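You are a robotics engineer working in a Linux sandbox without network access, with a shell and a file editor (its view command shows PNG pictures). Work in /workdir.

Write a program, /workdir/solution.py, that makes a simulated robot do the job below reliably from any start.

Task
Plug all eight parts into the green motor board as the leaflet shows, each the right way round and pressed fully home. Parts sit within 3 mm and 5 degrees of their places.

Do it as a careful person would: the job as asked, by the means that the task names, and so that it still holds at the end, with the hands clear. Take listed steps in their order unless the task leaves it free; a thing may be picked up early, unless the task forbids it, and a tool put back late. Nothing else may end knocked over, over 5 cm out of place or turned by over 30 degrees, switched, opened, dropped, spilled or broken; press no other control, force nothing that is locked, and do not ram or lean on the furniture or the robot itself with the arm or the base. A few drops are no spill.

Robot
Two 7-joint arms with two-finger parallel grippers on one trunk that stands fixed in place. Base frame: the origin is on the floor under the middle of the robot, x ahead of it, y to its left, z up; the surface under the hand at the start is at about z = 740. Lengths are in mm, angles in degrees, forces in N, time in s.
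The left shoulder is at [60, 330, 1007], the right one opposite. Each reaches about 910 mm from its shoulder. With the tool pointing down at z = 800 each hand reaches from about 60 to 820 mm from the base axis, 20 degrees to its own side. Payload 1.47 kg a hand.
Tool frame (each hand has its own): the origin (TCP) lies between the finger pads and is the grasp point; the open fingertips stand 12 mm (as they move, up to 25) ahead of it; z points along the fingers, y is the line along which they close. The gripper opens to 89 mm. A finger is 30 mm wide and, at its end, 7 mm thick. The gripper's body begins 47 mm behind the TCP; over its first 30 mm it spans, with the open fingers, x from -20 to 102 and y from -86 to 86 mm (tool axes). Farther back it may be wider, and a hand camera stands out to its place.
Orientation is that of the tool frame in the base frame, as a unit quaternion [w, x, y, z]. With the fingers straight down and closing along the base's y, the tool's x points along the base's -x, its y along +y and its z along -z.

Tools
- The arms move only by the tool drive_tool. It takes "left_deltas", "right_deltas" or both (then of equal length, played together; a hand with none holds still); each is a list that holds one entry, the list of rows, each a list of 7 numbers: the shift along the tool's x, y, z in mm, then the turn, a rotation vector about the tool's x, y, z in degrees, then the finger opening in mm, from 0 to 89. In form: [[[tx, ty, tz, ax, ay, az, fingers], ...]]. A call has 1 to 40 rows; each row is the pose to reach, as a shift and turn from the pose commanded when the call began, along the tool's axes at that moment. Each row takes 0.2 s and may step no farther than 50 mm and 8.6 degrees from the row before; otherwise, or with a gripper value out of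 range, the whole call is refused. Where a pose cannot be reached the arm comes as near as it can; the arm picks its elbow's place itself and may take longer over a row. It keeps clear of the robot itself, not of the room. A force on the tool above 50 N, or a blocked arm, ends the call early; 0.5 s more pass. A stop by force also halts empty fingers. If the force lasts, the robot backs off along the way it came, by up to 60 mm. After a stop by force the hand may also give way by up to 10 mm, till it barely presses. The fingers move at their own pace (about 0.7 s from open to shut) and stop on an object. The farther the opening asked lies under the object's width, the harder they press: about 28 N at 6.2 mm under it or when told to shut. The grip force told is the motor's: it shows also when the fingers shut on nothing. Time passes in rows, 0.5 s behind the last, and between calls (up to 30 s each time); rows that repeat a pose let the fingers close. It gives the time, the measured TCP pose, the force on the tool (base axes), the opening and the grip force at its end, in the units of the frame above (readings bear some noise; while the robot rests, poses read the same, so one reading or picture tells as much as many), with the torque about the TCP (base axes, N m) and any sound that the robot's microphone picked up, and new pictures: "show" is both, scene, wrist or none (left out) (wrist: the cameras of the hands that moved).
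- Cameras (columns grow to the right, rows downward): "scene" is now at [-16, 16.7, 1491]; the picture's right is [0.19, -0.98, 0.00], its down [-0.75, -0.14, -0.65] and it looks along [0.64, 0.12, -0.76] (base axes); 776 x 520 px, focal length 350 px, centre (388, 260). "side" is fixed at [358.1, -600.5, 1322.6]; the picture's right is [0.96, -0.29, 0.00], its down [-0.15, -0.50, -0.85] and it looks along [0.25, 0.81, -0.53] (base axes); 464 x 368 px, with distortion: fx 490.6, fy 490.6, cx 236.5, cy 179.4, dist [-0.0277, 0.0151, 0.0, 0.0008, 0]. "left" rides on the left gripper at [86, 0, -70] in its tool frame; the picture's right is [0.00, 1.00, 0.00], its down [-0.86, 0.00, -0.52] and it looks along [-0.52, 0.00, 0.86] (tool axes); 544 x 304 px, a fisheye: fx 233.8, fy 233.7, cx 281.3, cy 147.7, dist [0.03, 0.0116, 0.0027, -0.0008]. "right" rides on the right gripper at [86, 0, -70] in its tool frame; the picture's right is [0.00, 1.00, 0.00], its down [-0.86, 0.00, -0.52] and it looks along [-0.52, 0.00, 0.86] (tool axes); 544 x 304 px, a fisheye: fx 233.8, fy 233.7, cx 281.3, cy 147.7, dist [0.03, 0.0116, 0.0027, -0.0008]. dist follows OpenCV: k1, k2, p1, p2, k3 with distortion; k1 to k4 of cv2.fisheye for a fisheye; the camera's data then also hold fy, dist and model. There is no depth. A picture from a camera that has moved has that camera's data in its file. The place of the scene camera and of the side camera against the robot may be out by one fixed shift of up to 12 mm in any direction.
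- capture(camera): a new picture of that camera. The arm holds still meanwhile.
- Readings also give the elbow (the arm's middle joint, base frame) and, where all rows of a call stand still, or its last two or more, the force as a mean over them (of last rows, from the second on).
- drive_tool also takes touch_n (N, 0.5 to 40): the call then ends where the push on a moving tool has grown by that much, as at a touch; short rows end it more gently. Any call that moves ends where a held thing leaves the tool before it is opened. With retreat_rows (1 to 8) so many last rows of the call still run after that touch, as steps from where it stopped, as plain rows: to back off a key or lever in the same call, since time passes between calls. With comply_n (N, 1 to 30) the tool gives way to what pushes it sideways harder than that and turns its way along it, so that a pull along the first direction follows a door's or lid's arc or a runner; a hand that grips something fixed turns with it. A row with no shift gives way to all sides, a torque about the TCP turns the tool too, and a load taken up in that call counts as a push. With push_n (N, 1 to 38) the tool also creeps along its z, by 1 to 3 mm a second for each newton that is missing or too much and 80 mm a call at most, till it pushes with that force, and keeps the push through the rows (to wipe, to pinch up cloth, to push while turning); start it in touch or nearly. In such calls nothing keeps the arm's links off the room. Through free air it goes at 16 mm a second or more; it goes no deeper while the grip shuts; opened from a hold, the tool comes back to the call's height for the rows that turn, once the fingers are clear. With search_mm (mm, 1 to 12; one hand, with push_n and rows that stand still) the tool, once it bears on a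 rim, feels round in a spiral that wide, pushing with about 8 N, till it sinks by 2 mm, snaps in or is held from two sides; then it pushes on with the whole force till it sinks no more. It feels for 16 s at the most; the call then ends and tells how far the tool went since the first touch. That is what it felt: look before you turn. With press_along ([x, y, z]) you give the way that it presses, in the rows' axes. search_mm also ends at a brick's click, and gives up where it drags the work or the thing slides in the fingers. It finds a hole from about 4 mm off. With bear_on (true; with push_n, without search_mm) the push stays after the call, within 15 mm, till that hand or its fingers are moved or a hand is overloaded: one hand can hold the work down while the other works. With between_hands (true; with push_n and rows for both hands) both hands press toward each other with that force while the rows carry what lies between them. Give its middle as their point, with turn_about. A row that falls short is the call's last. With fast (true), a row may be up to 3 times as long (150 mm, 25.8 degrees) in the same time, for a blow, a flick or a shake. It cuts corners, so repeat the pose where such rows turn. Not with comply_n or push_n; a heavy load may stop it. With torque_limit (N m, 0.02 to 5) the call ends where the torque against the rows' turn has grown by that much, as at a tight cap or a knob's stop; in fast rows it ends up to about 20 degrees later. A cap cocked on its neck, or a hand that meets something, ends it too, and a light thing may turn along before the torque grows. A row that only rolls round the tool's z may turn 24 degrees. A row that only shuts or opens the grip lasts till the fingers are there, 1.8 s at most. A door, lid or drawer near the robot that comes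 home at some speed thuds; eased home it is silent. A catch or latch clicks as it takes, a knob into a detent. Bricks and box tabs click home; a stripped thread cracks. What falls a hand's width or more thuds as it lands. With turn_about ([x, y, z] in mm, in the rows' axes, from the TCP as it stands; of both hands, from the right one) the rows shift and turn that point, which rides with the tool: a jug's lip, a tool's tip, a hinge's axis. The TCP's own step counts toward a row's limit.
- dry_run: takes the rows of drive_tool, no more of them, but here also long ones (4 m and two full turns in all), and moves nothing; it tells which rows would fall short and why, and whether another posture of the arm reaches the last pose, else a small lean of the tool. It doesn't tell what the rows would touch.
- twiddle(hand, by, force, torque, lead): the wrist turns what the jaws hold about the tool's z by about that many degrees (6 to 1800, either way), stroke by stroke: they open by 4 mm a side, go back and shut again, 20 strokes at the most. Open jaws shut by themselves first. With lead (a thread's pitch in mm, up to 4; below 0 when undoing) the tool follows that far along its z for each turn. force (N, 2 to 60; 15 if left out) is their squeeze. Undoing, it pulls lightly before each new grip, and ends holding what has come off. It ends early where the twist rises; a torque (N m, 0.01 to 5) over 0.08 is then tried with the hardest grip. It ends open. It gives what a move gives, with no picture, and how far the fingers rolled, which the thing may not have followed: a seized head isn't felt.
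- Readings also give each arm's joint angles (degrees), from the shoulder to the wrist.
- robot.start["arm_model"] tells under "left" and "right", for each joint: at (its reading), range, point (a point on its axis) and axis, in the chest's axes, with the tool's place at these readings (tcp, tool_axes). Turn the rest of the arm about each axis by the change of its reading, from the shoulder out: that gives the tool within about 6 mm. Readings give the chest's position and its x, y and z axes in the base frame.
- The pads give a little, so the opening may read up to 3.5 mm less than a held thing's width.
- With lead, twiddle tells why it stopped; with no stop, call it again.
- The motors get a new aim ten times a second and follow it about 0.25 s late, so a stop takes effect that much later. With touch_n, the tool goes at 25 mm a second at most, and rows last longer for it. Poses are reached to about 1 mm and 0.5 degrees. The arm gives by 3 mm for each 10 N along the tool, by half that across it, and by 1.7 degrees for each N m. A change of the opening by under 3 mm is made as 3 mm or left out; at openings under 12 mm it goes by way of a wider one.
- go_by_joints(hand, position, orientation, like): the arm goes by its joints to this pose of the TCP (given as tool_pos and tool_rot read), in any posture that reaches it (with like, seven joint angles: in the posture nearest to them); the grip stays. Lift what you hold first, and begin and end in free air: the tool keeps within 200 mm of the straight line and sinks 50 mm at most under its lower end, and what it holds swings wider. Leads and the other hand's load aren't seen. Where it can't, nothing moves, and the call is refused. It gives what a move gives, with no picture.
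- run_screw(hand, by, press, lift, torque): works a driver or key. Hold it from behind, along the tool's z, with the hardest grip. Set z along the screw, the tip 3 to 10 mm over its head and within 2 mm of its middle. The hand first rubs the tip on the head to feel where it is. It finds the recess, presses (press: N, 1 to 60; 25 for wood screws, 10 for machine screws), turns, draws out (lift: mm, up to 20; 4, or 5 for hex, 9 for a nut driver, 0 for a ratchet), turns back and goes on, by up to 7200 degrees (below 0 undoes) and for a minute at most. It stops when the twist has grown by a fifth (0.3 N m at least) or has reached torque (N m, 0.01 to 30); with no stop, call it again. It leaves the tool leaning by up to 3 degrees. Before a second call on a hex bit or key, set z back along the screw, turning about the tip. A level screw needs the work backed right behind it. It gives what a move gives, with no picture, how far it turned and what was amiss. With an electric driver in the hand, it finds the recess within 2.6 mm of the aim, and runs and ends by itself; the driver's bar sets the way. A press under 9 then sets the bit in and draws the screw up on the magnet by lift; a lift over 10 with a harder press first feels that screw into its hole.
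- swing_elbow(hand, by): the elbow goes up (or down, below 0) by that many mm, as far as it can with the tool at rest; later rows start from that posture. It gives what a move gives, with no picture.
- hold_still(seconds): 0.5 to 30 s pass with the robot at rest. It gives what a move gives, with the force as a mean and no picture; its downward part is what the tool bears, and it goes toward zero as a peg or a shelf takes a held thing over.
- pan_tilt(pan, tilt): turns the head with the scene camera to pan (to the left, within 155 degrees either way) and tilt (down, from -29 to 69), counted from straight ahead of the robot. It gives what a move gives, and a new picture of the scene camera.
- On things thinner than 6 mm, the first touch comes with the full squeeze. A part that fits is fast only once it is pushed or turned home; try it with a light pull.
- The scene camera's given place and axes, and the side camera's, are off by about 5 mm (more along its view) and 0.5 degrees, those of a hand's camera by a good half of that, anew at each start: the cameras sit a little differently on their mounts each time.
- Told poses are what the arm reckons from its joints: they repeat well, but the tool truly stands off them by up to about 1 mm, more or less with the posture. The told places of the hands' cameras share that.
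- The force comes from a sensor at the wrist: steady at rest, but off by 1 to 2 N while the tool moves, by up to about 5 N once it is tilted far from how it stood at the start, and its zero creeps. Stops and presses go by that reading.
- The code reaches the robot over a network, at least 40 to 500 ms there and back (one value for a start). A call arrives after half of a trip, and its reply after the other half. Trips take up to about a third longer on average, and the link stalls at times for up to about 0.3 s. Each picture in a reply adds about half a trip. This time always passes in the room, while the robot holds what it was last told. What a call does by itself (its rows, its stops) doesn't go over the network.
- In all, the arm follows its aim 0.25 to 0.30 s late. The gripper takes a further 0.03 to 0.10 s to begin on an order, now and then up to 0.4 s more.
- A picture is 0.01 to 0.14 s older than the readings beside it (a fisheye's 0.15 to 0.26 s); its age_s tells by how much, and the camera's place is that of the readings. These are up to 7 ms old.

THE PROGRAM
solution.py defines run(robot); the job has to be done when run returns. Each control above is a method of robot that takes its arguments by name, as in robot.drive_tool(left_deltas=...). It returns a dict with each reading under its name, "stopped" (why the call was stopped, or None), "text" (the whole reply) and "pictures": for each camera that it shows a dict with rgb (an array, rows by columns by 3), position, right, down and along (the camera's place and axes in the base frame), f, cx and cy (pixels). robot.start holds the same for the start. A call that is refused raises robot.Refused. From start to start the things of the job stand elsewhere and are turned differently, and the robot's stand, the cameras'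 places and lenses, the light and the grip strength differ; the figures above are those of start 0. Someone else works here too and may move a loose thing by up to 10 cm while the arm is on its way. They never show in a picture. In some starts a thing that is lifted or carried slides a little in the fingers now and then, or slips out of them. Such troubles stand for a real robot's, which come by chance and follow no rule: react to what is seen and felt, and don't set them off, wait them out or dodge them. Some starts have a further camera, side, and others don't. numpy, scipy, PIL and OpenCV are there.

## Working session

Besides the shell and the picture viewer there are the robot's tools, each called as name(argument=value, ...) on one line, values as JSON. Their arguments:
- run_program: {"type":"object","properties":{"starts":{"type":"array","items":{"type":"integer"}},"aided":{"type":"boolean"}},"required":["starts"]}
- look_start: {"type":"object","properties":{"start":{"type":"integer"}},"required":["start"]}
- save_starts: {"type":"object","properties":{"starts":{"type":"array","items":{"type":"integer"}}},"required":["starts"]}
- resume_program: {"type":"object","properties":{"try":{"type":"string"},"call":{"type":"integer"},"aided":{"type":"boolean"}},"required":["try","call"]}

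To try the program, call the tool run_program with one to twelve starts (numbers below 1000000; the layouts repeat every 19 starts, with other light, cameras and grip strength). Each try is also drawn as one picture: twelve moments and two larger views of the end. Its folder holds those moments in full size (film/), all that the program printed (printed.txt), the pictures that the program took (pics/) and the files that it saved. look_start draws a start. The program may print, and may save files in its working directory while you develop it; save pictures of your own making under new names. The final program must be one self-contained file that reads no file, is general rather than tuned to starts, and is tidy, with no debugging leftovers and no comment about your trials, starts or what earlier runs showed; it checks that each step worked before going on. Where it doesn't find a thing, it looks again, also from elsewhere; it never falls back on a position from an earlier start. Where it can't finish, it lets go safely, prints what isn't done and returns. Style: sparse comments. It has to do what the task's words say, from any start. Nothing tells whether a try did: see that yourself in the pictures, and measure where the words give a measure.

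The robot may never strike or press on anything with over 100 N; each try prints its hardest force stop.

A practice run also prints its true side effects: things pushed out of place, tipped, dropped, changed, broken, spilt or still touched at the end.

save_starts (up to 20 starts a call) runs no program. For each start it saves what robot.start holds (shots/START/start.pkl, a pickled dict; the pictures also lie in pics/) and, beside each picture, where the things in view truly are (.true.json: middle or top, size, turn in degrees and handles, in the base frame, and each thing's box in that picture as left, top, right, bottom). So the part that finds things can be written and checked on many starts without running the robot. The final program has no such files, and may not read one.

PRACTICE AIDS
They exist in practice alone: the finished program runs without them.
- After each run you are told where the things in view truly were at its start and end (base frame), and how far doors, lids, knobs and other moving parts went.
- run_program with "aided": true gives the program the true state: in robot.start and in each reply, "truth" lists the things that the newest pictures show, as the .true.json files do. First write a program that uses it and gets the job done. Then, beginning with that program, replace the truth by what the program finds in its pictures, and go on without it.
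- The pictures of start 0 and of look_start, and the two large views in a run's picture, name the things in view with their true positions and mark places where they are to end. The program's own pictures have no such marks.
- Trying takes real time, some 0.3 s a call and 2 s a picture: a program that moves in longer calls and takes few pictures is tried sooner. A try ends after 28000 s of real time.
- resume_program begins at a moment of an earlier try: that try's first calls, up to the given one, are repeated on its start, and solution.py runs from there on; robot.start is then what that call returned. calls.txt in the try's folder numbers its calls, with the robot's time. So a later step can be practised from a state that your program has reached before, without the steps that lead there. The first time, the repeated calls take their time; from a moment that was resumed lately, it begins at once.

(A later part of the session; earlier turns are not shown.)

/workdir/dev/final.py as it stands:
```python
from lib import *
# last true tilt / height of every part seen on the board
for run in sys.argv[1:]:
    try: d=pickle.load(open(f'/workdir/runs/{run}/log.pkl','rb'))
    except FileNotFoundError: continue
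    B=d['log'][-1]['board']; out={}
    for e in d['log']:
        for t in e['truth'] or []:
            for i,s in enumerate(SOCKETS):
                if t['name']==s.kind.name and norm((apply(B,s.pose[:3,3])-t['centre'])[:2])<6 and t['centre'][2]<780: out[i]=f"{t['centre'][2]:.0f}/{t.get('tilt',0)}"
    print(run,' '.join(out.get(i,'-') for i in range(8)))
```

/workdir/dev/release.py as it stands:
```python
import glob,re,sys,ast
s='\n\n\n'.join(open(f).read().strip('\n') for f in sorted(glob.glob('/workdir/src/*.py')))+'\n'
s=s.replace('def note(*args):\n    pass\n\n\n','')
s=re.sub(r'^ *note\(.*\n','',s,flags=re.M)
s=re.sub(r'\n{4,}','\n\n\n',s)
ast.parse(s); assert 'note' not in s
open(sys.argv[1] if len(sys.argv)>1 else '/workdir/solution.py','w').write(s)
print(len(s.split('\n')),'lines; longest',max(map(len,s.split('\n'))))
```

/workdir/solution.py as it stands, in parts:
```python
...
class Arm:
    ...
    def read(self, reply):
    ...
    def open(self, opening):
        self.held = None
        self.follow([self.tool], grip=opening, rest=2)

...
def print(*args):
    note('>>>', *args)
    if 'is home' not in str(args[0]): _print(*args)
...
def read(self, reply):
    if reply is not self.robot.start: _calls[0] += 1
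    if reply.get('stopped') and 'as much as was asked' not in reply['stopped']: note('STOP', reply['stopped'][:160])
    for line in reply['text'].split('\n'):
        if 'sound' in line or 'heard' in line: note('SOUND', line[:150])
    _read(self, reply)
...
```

run_program(starts=[124,125,126,127,128,129,130,131,132,133,134,135], aided=true)

```text
start 124: the program ran to its end; ended at 1372 s after 665 calls; force stops 0; side effects: none; picture: runs/042_start124/film.png
truly, at the start (base frame, mm): motor board middle [722.0, 234.0, 759.0], turned 15.0 degrees; processor module middle [647.0, 13.0, 762.0], turned -90.0 degrees; motor driver middle [645.0, -80.0, 763.0], turned -63.0 degrees; motor driver middle [753.0, -30.0, 763.0], turned -90.0 degrees; motor driver middle [753.0, -85.0, 763.0], turned -90.0 degrees; relay middle [700.0, 25.0, 767.0], turned -90.0 degrees; fuse middle [718.0, -49.0, 754.0], turned -68.0 degrees; terminal plug middle [700.0, -85.0, 762.0], turned -90.0 degrees; speed knob middle [657.0, -35.0, 760.0], turned 173.0 degrees; module board middle [695.0, -30.0, 749.0], turned -90.0 degrees
truly, at the end (base frame, mm): motor board middle [722.0, 234.0, 759.0], turned 15.0 degrees; processor module middle [683.0, 198.0, 770.0], turned 15.0 degrees; motor driver middle [740.0, 264.0, 771.0], turned 15.0 degrees; motor driver middle [659.0, 243.0, 771.0], turned 15.0 degrees; motor driver middle [700.0, 254.0, 771.0], turned 15.0 degrees; relay middle [768.0, 221.0, 775.0], turned -165.0 degrees; fuse middle [798.0, 229.0, 770.0], turned -166.0 degrees; terminal plug middle [779.0, 275.0, 771.0], turned -165.0 degrees; speed knob middle [734.0, 212.0, 775.0], turned -163.0 degrees
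Trying again: the processor module slipped out.
seat processor module False 27
Trying again: there is no grip for the fuse.
Trying again: the terminal plug has shifted in the fingers.
All eight parts are home.
filled 8 calls 665 pics 144 cpu 185

start 125: the program ran to its end; ended at 1260 s after 575 calls; force stops 1, the hardest at 50 N; side effects: none; picture: runs/042_start125/film.png
truly, at the start (base frame, mm): motor board middle [654.0, 178.0, 759.0], turned -114.0 degrees; processor module middle [647.0, -87.0, 762.0], turned -90.0 degrees; motor driver middle [753.0, -75.0, 763.0], turned -90.0 degrees; motor driver middle [753.0, -130.0, 763.0], turned -90.0 degrees; motor driver middle [753.0, -185.0, 763.0], turned -90.0 degrees; relay middle [711.0, -84.0, 761.0], turned 104.0 degrees; fuse middle [700.0, -130.0, 762.0], turned -90.0 degrees; terminal plug middle [700.0, -185.0, 762.0], turned -90.0 degrees; speed knob middle [663.0, -136.0, 760.0], turned 83.0 degrees; module board middle [695.0, -130.0, 749.0], turned -90.0 degrees
truly, at the end (base frame, mm): motor board middle [654.0, 178.0, 759.0], turned -114.0 degrees; processor module middle [651.0, 231.0, 770.0], turned -114.0 degrees; motor driver middle [666.0, 145.0, 771.0], turned -114.0 degrees; motor driver middle [683.0, 183.0, 771.0], turned -114.0 degrees; motor driver middle [700.0, 221.0, 771.0], turned -114.0 degrees; relay middle [614.0, 150.0, 775.0], turned 66.0 degrees; fuse middle [602.0, 122.0, 770.0], turned 66.0 degrees; terminal plug middle [650.0, 108.0, 771.0], turned -114.0 degrees; speed knob middle [630.0, 183.0, 775.0], turned 145.0 degrees
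seat processor module False 24
seat relay False 26
seat relay False 25
All eight parts are home.
filled 8 calls 575 pics 116 cpu 161

start 126: the program ran to its end; ended at 1455 s after 619 calls; force stops 0; side effects: none; picture: runs/042_start126/film.png
truly, at the start (base frame, mm): motor board middle [636.0, 172.0, 759.0], turned 100.0 degrees; processor module middle [544.0, -42.0, 762.0], turned -87.0 degrees; motor driver middle [650.0, -37.0, 763.0], turned -176.0 degrees; motor driver middle [652.0, -78.0, 763.0], turned -87.0 degrees; motor driver middle [655.0, -133.0, 763.0], turned -87.0 degrees; relay middle [596.0, -26.0, 767.0], turned -87.0 degrees; fuse middle [604.0, -108.0, 754.0], turned -49.0 degrees; terminal plug middle [602.0, -136.0, 762.0], turned -87.0 degrees; speed knob middle [554.0, -111.0, 760.0], turned 174.0 degrees; module board middle [594.0, -82.0, 749.0], turned -87.0 degrees
truly, at the end (base frame, mm): motor board middle [636.0, 172.0, 759.0], turned 100.0 degrees; processor module middle [668.0, 130.0, 770.0], turned 100.0 degrees; motor driver middle [607.0, 193.0, 771.0], turned 100.0 degrees; motor driver middle [614.0, 152.0, 771.0], turned 100.0 degrees; motor driver middle [621.0, 110.0, 771.0], turned 100.0 degrees; relay middle [653.0, 217.0, 775.0], turned -80.0 degrees; fuse middle [647.0, 248.0, 770.0], turned 100.0 degrees; terminal plug middle [600.0, 233.0, 771.0], turned -80.0 degrees; speed knob middle [659.0, 182.0, 775.0], turned 156.0 degrees
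Trying again: the processor module slipped out.
seat speed knob False 15
All eight parts are home.
filled 8 calls 619 pics 137 cpu 184

start 127: the program ran to its end; ended at 1003 s after 496 calls; force stops 0; side effects: none; picture: runs/042_start127/film.png
truly, at the start (base frame, mm): motor board middle [603.0, 148.0, 759.0], turned -19.0 degrees; processor module middle [549.0, -25.0, 762.0], turned 41.0 degrees; motor driver middle [653.0, -27.0, 763.0], turned -95.0 degrees; motor driver middle [648.0, -82.0, 763.0], turned -95.0 degrees; motor driver middle [643.0, -137.0, 763.0], turned -95.0 degrees; relay middle [600.0, -23.0, 767.0], turned -95.0 degrees; fuse middle [567.0, -75.0, 754.0], turned 19.0 degrees; terminal plug middle [590.0, -132.0, 762.0], turned -95.0 degrees; speed knob middle [539.0, -115.0, 760.0], turned -95.0 degrees; module board middle [590.0, -77.0, 749.0], turned -95.0 degrees
truly, at the end (base frame, mm): motor board middle [603.0, 148.0, 759.0], turned -19.0 degrees; processor module middle [551.0, 141.0, 770.0], turned -19.0 degrees; motor driver middle [596.0, 177.0, 771.0], turned -19.0 degrees; motor driver middle [556.0, 191.0, 771.0], turned -19.0 degrees; motor driver middle [636.0, 163.0, 771.0], turned -19.0 degrees; relay middle [635.0, 112.0, 775.0], turned -19.0 degrees; fuse middle [664.0, 102.0, 770.0], turned -19.0 degrees; terminal plug middle [673.0, 150.0, 771.0], turned -19.0 degrees; speed knob middle [601.0, 124.0, 775.0], turned -69.0 degrees
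seat relay False 26
seat speed knob False 17
All eight parts are home.
filled 8 calls 496 pics 103 cpu 150

start 128: the program ran to its end; ended at 980 s after 526 calls; force stops 1, the hardest at 52 N; side effects: none; picture: runs/042_start128/film.png
truly, at the start (base frame, mm): motor board middle [613.0, 69.0, 759.0], turned 115.0 degrees; processor module middle [541.0, -142.0, 762.0], turned -89.0 degrees; motor driver middle [647.0, -129.0, 763.0], turned -89.0 degrees; motor driver middle [648.0, -184.0, 763.0], turned -89.0 degrees; motor driver middle [648.0, -239.0, 763.0], turned -89.0 degrees; relay middle [594.0, -129.0, 767.0], turned -89.0 degrees; fuse middle [586.0, -166.0, 754.0], turned 164.0 degrees; terminal plug middle [595.0, -239.0, 762.0], turned -89.0 degrees; speed knob middle [542.0, -227.0, 760.0], turned -89.0 degrees; module board middle [590.0, -184.0, 749.0], turned -89.0 degrees
truly, at the end (base frame, mm): motor board middle [613.0, 69.0, 759.0], turned 115.0 degrees; processor module middle [654.0, 38.0, 771.0], turned 115.0 degrees; motor driver middle [615.0, 6.0, 771.0], turned 115.0 degrees; motor driver middle [597.0, 44.0, 771.0], turned 115.0 degrees; motor driver middle [579.0, 82.0, 771.0], turned 115.0 degrees; relay middle [616.0, 118.0, 775.0], turned -65.0 degrees; fuse middle [603.0, 146.0, 770.0], turned 115.0 degrees; terminal plug middle [562.0, 118.0, 771.0], turned -65.0 degrees; speed knob middle [632.0, 85.0, 775.0], turned -9.0 degrees; module board middle [590.0, -184.0, 749.0], turned -89.0 degrees
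Trying again: the processor module has been moved.
seat motor driver False 25
seat motor driver False 25
seat relay False 26
seat terminal plug False 25
seat speed knob False 15
All eight parts are home.
filled 8 calls 526 pics 106 cpu 142

start 129: the program ran to its end; ended at 953 s after 470 calls; force stops 0; side effects: none; picture: runs/042_start129/film.png
truly, at the start (base frame, mm): motor board middle [554.0, 210.0, 759.0], turned 101.0 degrees; processor module middle [537.0, -40.0, 762.0], turned -87.0 degrees; motor driver middle [643.0, -22.0, 763.0], turned -87.0 degrees; motor driver middle [645.0, -77.0, 763.0], turned -87.0 degrees; motor driver middle [648.0, -132.0, 763.0], turned -87.0 degrees; relay middle [604.0, -20.0, 761.0], turned 86.0 degrees; fuse middle [593.0, -79.0, 762.0], turned -87.0 degrees; terminal plug middle [572.0, -115.0, 759.0], turned -173.0 degrees; speed knob middle [542.0, -124.0, 760.0], turned -87.0 degrees; module board middle [588.0, -80.0, 749.0], turned -87.0 degrees; controller leaflet middle [850.0, 228.0, 873.0], turned -81.0 degrees
truly, at the end (base frame, mm): motor board middle [554.0, 210.0, 759.0], turned 101.0 degrees; processor module middle [587.0, 169.0, 771.0], turned 101.0 degrees; motor driver middle [525.0, 231.0, 771.0], turned 101.0 degrees; motor driver middle [533.0, 189.0, 771.0], turned 101.0 degrees; motor driver middle [541.0, 148.0, 771.0], turned 102.0 degrees; relay middle [570.0, 256.0, 775.0], turned 101.0 degrees; fuse middle [563.0, 286.0, 770.0], turned -78.0 degrees; terminal plug middle [517.0, 270.0, 771.0], turned 101.0 degrees; speed knob middle [577.0, 221.0, 775.0], turned -97.0 degrees
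seat speed knob False 16
All eight parts are home.
filled 8 calls 470 pics 99 cpu 125

start 130: the program ran to its end; ended at 1619 s after 654 calls; force stops 0; side effects: none; picture: runs/042_start130/film.png
truly, at the start (base frame, mm): motor board middle [634.0, 175.0, 759.0], turned -26.0 degrees; processor module middle [547.0, -37.0, 762.0], turned -90.0 degrees; motor driver middle [653.0, -25.0, 763.0], turned -90.0 degrees; motor driver middle [653.0, -80.0, 763.0], turned -90.0 degrees; motor driver middle [653.0, -135.0, 763.0], turned -90.0 degrees; relay middle [600.0, -25.0, 767.0], turned -90.0 degrees; fuse middle [629.0, -82.0, 754.0], turned 0.0 degrees; terminal plug middle [584.0, -135.0, 759.0], turned -11.0 degrees; speed knob middle [543.0, -94.0, 760.0], turned -136.0 degrees; module board middle [595.0, -80.0, 749.0], turned -90.0 degrees
truly, at the end (base frame, mm): motor board middle [634.0, 176.0, 759.0], turned -26.0 degrees; processor module middle [581.0, 174.0, 770.0], turned -26.0 degrees; motor driver middle [630.0, 205.0, 771.0], turned -26.0 degrees; motor driver middle [593.0, 224.0, 771.0], turned -26.0 degrees; motor driver middle [668.0, 187.0, 771.0], turned -26.0 degrees; relay middle [661.0, 136.0, 775.0], turned -26.0 degrees; fuse middle [689.0, 122.0, 770.0], turned 154.0 degrees; terminal plug middle [704.0, 170.0, 771.0], turned 154.0 degrees; speed knob middle [629.0, 151.0, 775.0], turned -64.0 degrees
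seat relay False 25
Trying again: the fuse slipped out.
Trying again: the speed knob slipped out.
seat speed knob False 17
All eight parts are home.
filled 8 calls 654 pics 147 cpu 196

start 131: the program ran to its end; ended at 883 s after 432 calls; force stops 0; side effects: none; picture: runs/042_start131/film.png
truly, at the start (base frame, mm): motor board middle [543.0, 213.0, 759.0], turned -15.0 degrees; processor module middle [547.0, -37.0, 762.0], turned -90.0 degrees; motor driver middle [653.0, -25.0, 763.0], turned -90.0 degrees; motor driver middle [653.0, -80.0, 763.0], turned -90.0 degrees; motor driver middle [653.0, -135.0, 763.0], turned -90.0 degrees; relay middle [600.0, -25.0, 767.0], turned -90.0 degrees; fuse middle [600.0, -80.0, 762.0], turned -90.0 degrees; terminal plug middle [600.0, -135.0, 762.0], turned -90.0 degrees; speed knob middle [542.0, -107.0, 760.0], turned 17.0 degrees; module board middle [595.0, -80.0, 749.0], turned -90.0 degrees
truly, at the end (base frame, mm): motor board middle [542.0, 213.0, 759.0], turned -15.0 degrees; processor module middle [491.0, 202.0, 770.0], turned -15.0 degrees; motor driver middle [574.0, 231.0, 771.0], turned -15.0 degrees; motor driver middle [533.0, 242.0, 771.0], turned -15.0 degrees; motor driver middle [492.0, 252.0, 771.0], turned -15.0 degrees; relay middle [576.0, 179.0, 775.0], turned -15.0 degrees; fuse middle [606.0, 171.0, 770.0], turned -15.0 degrees; terminal plug middle [612.0, 220.0, 771.0], turned -15.0 degrees; speed knob middle [542.0, 189.0, 775.0], turned 53.0 degrees
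seat relay False 24
seat speed knob False 16
All eight parts are home.
filled 8 calls 432 pics 90 cpu 127

start 132: the program ran to its end; ended at 1157 s after 575 calls; force stops 1, the hardest at 50 N; side effects: none; picture: runs/042_start132/film.png
truly, at the start (base frame, mm): motor board middle [696.0, 197.0, 759.0], turned -55.0 degrees; processor module middle [643.0, -63.0, 762.0], turned 145.0 degrees; motor driver middle [756.0, -28.0, 763.0], turned -94.0 degrees; motor driver middle [752.0, -83.0, 763.0], turned -94.0 degrees; motor driver middle [748.0, -138.0, 763.0], turned -94.0 degrees; relay middle [703.0, -24.0, 767.0], turned -94.0 degrees; fuse middle [699.0, -79.0, 762.0], turned -94.0 degrees; terminal plug middle [695.0, -134.0, 762.0], turned -94.0 degrees; speed knob middle [643.0, -117.0, 760.0], turned -94.0 degrees; module board middle [694.0, -79.0, 749.0], turned -94.0 degrees
truly, at the end (base frame, mm): motor board middle [696.0, 197.0, 759.0], turned -55.0 degrees; processor module middle [649.0, 221.0, 770.0], turned -55.0 degrees; motor driver middle [731.0, 190.0, 771.0], turned -55.0 degrees; motor driver middle [707.0, 224.0, 771.0], turned -55.0 degrees; motor driver middle [683.0, 258.0, 771.0], turned -55.0 degrees; relay middle [700.0, 149.0, 775.0], turned -55.0 degrees; fuse middle [718.0, 123.0, 770.0], turned -55.0 degrees; terminal plug middle [754.0, 157.0, 771.0], turned -55.0 degrees; speed knob middle [680.0, 178.0, 775.0], turned -108.0 degrees
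seat processor module False 24
seat relay False 24
seat speed knob False 16
All eight parts are home.
filled 8 calls 575 pics 114 cpu 165

start 133: the program ran to its end; ended at 1476 s after 721 calls; force stops 0; side effects: none; picture: runs/042_start133/film.png
truly, at the start (base frame, mm): motor board middle [634.0, 141.0, 759.0], turned -137.0 degrees; processor module middle [547.0, -37.0, 762.0], turned -90.0 degrees; motor driver middle [653.0, -25.0, 763.0], turned -90.0 degrees; motor driver middle [653.0, -80.0, 763.0], turned -90.0 degrees; motor driver middle [653.0, -135.0, 763.0], turned -90.0 degrees; relay middle [585.0, -45.0, 761.0], turned 102.0 degrees; fuse middle [622.0, -31.0, 754.0], turned 21.0 degrees; terminal plug middle [600.0, -135.0, 762.0], turned -90.0 degrees; speed knob middle [547.0, -122.0, 760.0], turned -90.0 degrees; module board middle [595.0, -80.0, 749.0], turned -90.0 degrees
truly, at the end (base frame, mm): motor board middle [634.0, 141.0, 759.0], turned -137.0 degrees; processor module middle [652.0, 190.0, 770.0], turned -137.0 degrees; motor driver middle [694.0, 162.0, 771.0], turned -137.0 degrees; motor driver middle [632.0, 105.0, 772.0], turned -137.0 degrees; motor driver middle [663.0, 134.0, 771.0], turned -137.0 degrees; relay middle [587.0, 130.0, 775.0], turned 43.0 degrees; fuse middle [564.0, 109.0, 770.0], turned 43.0 degrees; terminal plug middle [603.0, 78.0, 771.0], turned -137.0 degrees; speed knob middle [613.0, 155.0, 775.0], turned -16.0 degrees
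Trying again: the motor driver slipped out.
Trying again: the motor driver was not gripped as meant.
Trying again: the motor driver slipped out.
Trying again: the fingers met something at the motor driver.
seat relay False 25
Trying again: the fuse slipped out.
Trying again: the fuse was not gripped as meant.
All eight parts are home.
filled 8 calls 721 pics 164 cpu 247

start 134: the program ran to its end; ended at 857 s after 424 calls; force stops 1, the hardest at 50 N; side effects: none; picture: runs/042_start134/film.png
truly, at the start (base frame, mm): motor board middle [593.0, 179.0, 759.0], turned 94.0 degrees; processor module middle [553.0, -66.0, 762.0], turned 171.0 degrees; motor driver middle [653.0, -25.0, 763.0], turned -90.0 degrees; motor driver middle [653.0, -80.0, 763.0], turned -90.0 degrees; motor driver middle [653.0, -135.0, 763.0], turned -90.0 degrees; relay middle [600.0, -25.0, 767.0], turned -90.0 degrees; fuse middle [600.0, -80.0, 762.0], turned -90.0 degrees; terminal plug middle [578.0, -109.0, 759.0], turned -11.0 degrees; speed knob middle [547.0, -122.0, 760.0], turned -90.0 degrees; module board middle [595.0, -80.0, 749.0], turned -90.0 degrees
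truly, at the end (base frame, mm): motor board middle [593.0, 179.0, 759.0], turned 94.0 degrees; processor module middle [620.0, 134.0, 771.0], turned 94.0 degrees; motor driver middle [569.0, 161.0, 771.0], turned 94.0 degrees; motor driver middle [572.0, 119.0, 771.0], turned 94.0 degrees; motor driver middle [567.0, 203.0, 771.0], turned 94.0 degrees; relay middle [615.0, 222.0, 775.0], turned -86.0 degrees; fuse middle [613.0, 253.0, 770.0], turned -87.0 degrees; terminal plug middle [564.0, 243.0, 771.0], turned -86.0 degrees; speed knob middle [617.0, 186.0, 775.0], turned -103.0 degrees
seat relay False 24
All eight parts are home.
filled 8 calls 424 pics 94 cpu 132

start 135: the program ran to its end; ended at 1065 s after 501 calls; force stops 1, the hardest at 50 N; side effects: none; picture: runs/042_start135/film.png
truly, at the start (base frame, mm): motor board middle [587.0, 228.0, 759.0], turned -132.0 degrees; processor module middle [549.0, 17.0, 762.0], turned -93.0 degrees; motor driver middle [656.0, 24.0, 763.0], turned -93.0 degrees; motor driver middle [639.0, -44.0, 763.0], turned -7.0 degrees; motor driver middle [650.0, -85.0, 763.0], turned -93.0 degrees; relay middle [603.0, 27.0, 767.0], turned -93.0 degrees; fuse middle [586.0, -51.0, 754.0], turned -91.0 degrees; terminal plug middle [597.0, -83.0, 762.0], turned -93.0 degrees; speed knob middle [545.0, -67.0, 760.0], turned -93.0 degrees; module board middle [595.0, -28.0, 749.0], turned -93.0 degrees; controller leaflet middle [826.0, 255.0, 873.0], turned -94.0 degrees
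truly, at the end (base frame, mm): motor board middle [587.0, 228.0, 759.0], turned -132.0 degrees; processor module middle [601.0, 279.0, 770.0], turned -132.0 degrees; motor driver middle [616.0, 224.0, 771.0], turned -132.0 degrees; motor driver middle [645.0, 255.0, 771.0], turned -132.0 degrees; motor driver middle [588.0, 192.0, 771.0], turned -132.0 degrees; relay middle [541.0, 213.0, 775.0], turned -132.0 degrees; fuse middle [520.0, 190.0, 770.0], turned -132.0 degrees; terminal plug middle [561.0, 163.0, 771.0], turned 48.0 degrees; speed knob middle [566.0, 240.0, 775.0], turned -50.0 degrees
seat relay False 25
seat speed knob False 17
All eight parts are home.
filled 8 calls 501 pics 104 cpu 150
```

```bash
cd /workdir; export OMP_NUM_THREADS=1 OPENBLAS_NUM_THREADS=1; python3 dev/final.py $(ls runs | grep -E "^04[12]"); awk '$1>=150 && $1<=420' runs/042_start133/notes.txt | grep -v "  bear\|true-in\| hold \|jump\|plans" | cut -c1-170; grep -B8 -A12 "no grip" runs/042_start124/notes.txt | grep -v "  bear" | cut -c1-200
```

```text
041_start112 770/0 771/0 771/0 771/0 775/0 770/0 771/1 775/0
041_start113 770/0 771/0 771/0 771/0 775/1 770/0 771/0 775/0
041_start114 770/0 771/0 771/0 771/0 775/0 770/0 771/0 775/0
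041_start115 770/0 771/0 771/1 771/0 775/0 770/0 771/0 775/0
041_start116 770/0 771/0 771/0 771/0 775/0 770/0 771/0 775/0
041_start117 770/0 771/0 771/0 771/0 775/0 770/0 771/0 775/0
041_start118 770/0 771/0 771/1 771/0 775/0 770/1 771/1 775/0
041_start119 770/0 771/0 771/0 771/0 775/0 770/0 771/0 775/0
041_start120 770/0 771/1 771/1 771/0 775/0 770/0 771/0 775/0
041_start121 771/1 771/0 771/0 771/0 775/0 770/0 771/0 775/0
041_start122 770/0 771/0 771/0 771/0 775/1 770/0 771/0 775/0
041_start123 771/1 771/0 771/0 771/0 775/1 770/0 771/0 775/0
042_start124 770/0 771/0 771/0 771/0 775/0 770/0 771/0 775/0
042_start125 770/0 771/1 771/0 771/0 775/2 770/0 771/0 775/0
042_start126 770/0 771/1 771/1 771/1 775/0 770/0 771/0 775/0
042_start127 770/0 771/0 771/0 771/0 775/0 770/0 771/0 775/0
042_start128 771/1 771/0 771/0 771/1 775/0 770/0 771/0 775/0
042_start129 771/2 771/1 771/1 771/1 775/1 770/0 771/0 775/0
042_start130 770/0 771/0 771/0 771/0 775/0 770/0 771/2 775/0
042_start131 770/0 771/0 771/0 771/0 775/0 770/0 771/0 775/0
042_start132 770/0 771/0 771/0 771/0 775/2 770/0 771/0 775/0
042_start133 770/0 771/0 771/0 772/1 775/0 770/0 771/0 775/0
042_start134 771/1 771/0 771/1 771/1 775/0 770/0 771/0 775/0
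042_start135 770/0 771/0 771/0 771/0 775/1 770/0 771/0 775/0
158  41 SOUND heard: snap
163  41 seat motor driver True 41
174  41 press motor driver True 0.32 0.32 0
182  44 misfit motor driver [-0.  -0.2  0.3 -1.3 -1.6 -0.4] 0.77
182  44 >>> 2: the motor driver is home.
188  47 examine left motor driver ([ 652.  -134.5  765.7] 0.19 0.70)
190  48 pick [ 0.4 -0.1  0.3  0.2 -0.2 -0.6] 0.79 0.50
194  48 grasp 12.90 13.30 None [-0.2  0.2  0.6 -0.2  0.1 -0.1]
196  49 lift [ 0.1  0.2 -0.3]
203  51 touch [-0.3  0.5  1.6]
212  51 SOUND heard: snap
218  51 seat motor driver True 42
229  51 press motor driver True 0.00 0.00 0
237  54 misfit motor driver [ 0.  -0.2  0.3 -1.4 -0.9 -0.2] 0.77
237  54 >>> 3: the motor driver is home.
244  57 examine right motor driver ([617.4 -57.5 761.3] 109.97 0.53)
246  58 pick [ 0.1  1.1  0.1 -0.1 -0.1 -1.6] 0.90 0.47
249  58 grasp 29.90 25.20 None [ 0.2  0.   0.9 -0.1 -0.1 -0.2]
251  58 >>> Trying again: the motor driver was not gripped as meant.
261  61 examine left motor driver ([615.1 -54.6 760.3] 105.60 0.68)
263  62 pick [ 0.1  0.   0.1 -0.   0.2  0. ] 0.87 0.66
266  62 grasp 29.90 29.10 None [-0.8 -0.5  0.2 -0.  -0.3 -0. ]
268  63 lift [ 0.   0.1 -0.6]
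281  66 examine left motor driver ([419.8 -70.2 747.7] 105.38 0.68)
283  67 pick [-0.1  0.  -0.1 -0.2  0.3 -0.6] 0.67 0.45
287  67 grasp 29.90 29.90 None [-0.9 -0.1  0.6 -0.1 -0.  -0. ]
289  68 lift [ 0.  -0.1 -0.3]
291  68 STOP stopped in row 6 (left hand): the held thing left the tool; the commanded pose is now the measured one
291  68 >>> Trying again: the motor driver slipped out.
299  71 examine left motor driver None
307  75 examine left motor driver ([496.2 174.8 748.9] 179.76 1.08)
309  76 pick [-0.1 -0.3 -0.3  0.1  0.  -0.2] 0.69 0.65
312  76 grasp 29.90 29.90 None [ 0.4  0.2 -0.3  0.3 -0.   0. ]
314  77 lift [-0.5  0.2 -0.6]
326  81 pass [-0.5  3.3 -3.2  2.  -0.8 -1.9] 0.58 284
329  81 >>> Trying again: the fingers met something at the motor driver.
333  81 lift [-0.1 -0.3 -0.3]
346  84 examine left motor driver ([457.6  93.2 748.9] 179.89 1.07)
348  85 pick [-0.  -0.1 -0.1 -0.   0.1  0. ] 0.98 0.75
351  85 grasp 19.90 20.00 None [-0.1 -0.5 -0.1 -0.2  0.2  0. ]
353  86 lift [-0.2  0.  -0.2]
365  90 pass [-0.4 -0.5  0.1 -0.7  1.5 -1. ] 0.81 310
368  90 grasp 12.90 13.30 None [ 0.1 -0.1 -0.4  0.1 -0.2 -0. ]
381  93 touch [0.  0.1 1.9]
387  93 SOUND heard: snap
390  93 seat motor driver True 26
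400  93 press motor driver True 0.15 0.15 0
408  96 misfit motor driver [-0.   0.1  0.1 -0.1  0.4 -0.2] 0.82
408  96 >>> 4: the motor driver is home.
414  99 examine right relay ([585.2 -45.1 760.4] 90.31 1.15)
416 100 pick [-0.   0.1  0.4  0.1  0.4 -0.2] 1.00 0.85
419 100 grasp 21.60 22.10 None [ 0.1 -0.4 -0.2  0.2 -0.4 -0.1]
429  90 press relay True -0.04 -0.04 1
437  93 misfit relay [-0.   0.1  0.6  0.9  0.4  0.1] 1.28
437  93 >>> 5: the relay is home.
437  93 plans ((-inf left insert) (-inf left set_down) (-inf right insert) (-inf right set_down))
437  93 >>> Trying again: there is no grip for the fuse.
440  93 jump left [370. 470. 940.] [-47. -26.  21. 144.  10.  60. -33.]
449  97 examine right fuse ([717.3 -45.7 753.9] 88.30 0.78)
449  97 plans ((-inf left insert) (-0.34 left set_down) (-inf right insert) (-0.20 right set_down))
451  98 pick [-0.2  0.1  0.1  0.   0.1  0.2] 0.83 0.54
455  98 grasp 18.40 18.90 None [-0.5 -0.2 -0.2  0.1  0.2  0.1]
456  99     true-in-hand [-1.2  0.2  0.1] tilt 86 88
456  99 hold [-0.3 -0.2] 0.64 61 free [-0.3 -0.2 -0.  -0.3  0.8  0. ] 0.63 18.90
457  99 lift [0.3 0.2 0.2]
465  99 jump right [ 370. -470.  940.] [-62. -29.  35. 144.  18.  62. -40.]
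472 102 examine left fuse ([501.1 -58.7 741.1] 88.30 0.64)
472 102 plans ((-inf left insert) (-0.20 left set_down) (-inf right insert) (-0.20 right set_down) (0.33 right pass_over))
473 102 jump left [370. 470. 940.] [-142.   43.  126.  143.  -36.   70.    6.]
```

```bash
cd /workdir; cp -r src /tmp/src_042; python3 dev/release.py; python3 - <<'E'
import ast,re,collections
s=open('/workdir/solution.py').read(); t=ast.parse(s)
names=collections.Counter(re.findall(r'[A-Za-z_]\w*',s))
defs=set()
for n in ast.walk(t):
    if isinstance(n,(ast.FunctionDef,ast.ClassDef)): defs.add(n.name)
    if isinstance(n,ast.Name) and isinstance(n.ctx,ast.Store): defs.add(n.id)
    if isinstance(n,ast.Attribute) and isinstance(n.ctx,ast.Store): defs.add(n.attr)
    if isinstance(n,ast.arg): defs.add(n.arg)
print('used once:',[d for d in defs if names[d]==1])
loads={n.attr for n in ast.walk(t) if isinstance(n,ast.Attribute) and isinstance(n.ctx,ast.Load)}
print('attrs never read:',{n.attr for n in ast.walk(t) if isinstance(n,ast.Attribute) and isinstance(n.ctx,ast.Store)}-loads)
for f in ast.walk(t):
    if isinstance(f,ast.FunctionDef):
        st={n.id for n in ast.walk(f) if isinstance(n,ast.Name) and isinstance(n.ctx,ast.Store)}|{a.arg for a in f.args.args}
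        ld={n.id for n in ast.walk(f) if isinstance(n,ast.Name) and isinstance(n.ctx,ast.Load)}
        u=st-ld-{'_','self'}
        if u: print('unused in',f.name,u)
print([l for l in s.split('\n') if re.search(r'open\(|pickle|truth|/workdir|start \d|trial',l) and 'arm.open' not in l])
print([l.strip() for l in s.split('\n') if '#' in l and '----' not in l])
print([l.strip() for l in s.split('\n') if 'print(' in l])
E
```

```text
1849 lines; longest 120
used once: ['run']
attrs never read: set()
['    def open(self, opening):', '        giver.open(giver.width + SLACK + 8)']
["# In the leaflet's order.", "# hue range, then saturation range, with the table's colour taken as grey", '# From high above, little more than its cap shows.', "# The touch tells what the picture can't: where the part lies along the camera's ray."]
["print(f'Looking for the {ground.NAME} again.')", "print(f'While clearing the hands: {trouble}.')", "print(f'Trying again: {trouble}.')", "print(f'{number}: the {socket.kind.name} is home.')", 'print(f\'Not plugged in: {", ".join(s.kind.name for s in left)}.\' if left else \'All eight parts are home.\')', "print(f'Stopped: {trouble}.')"]
```

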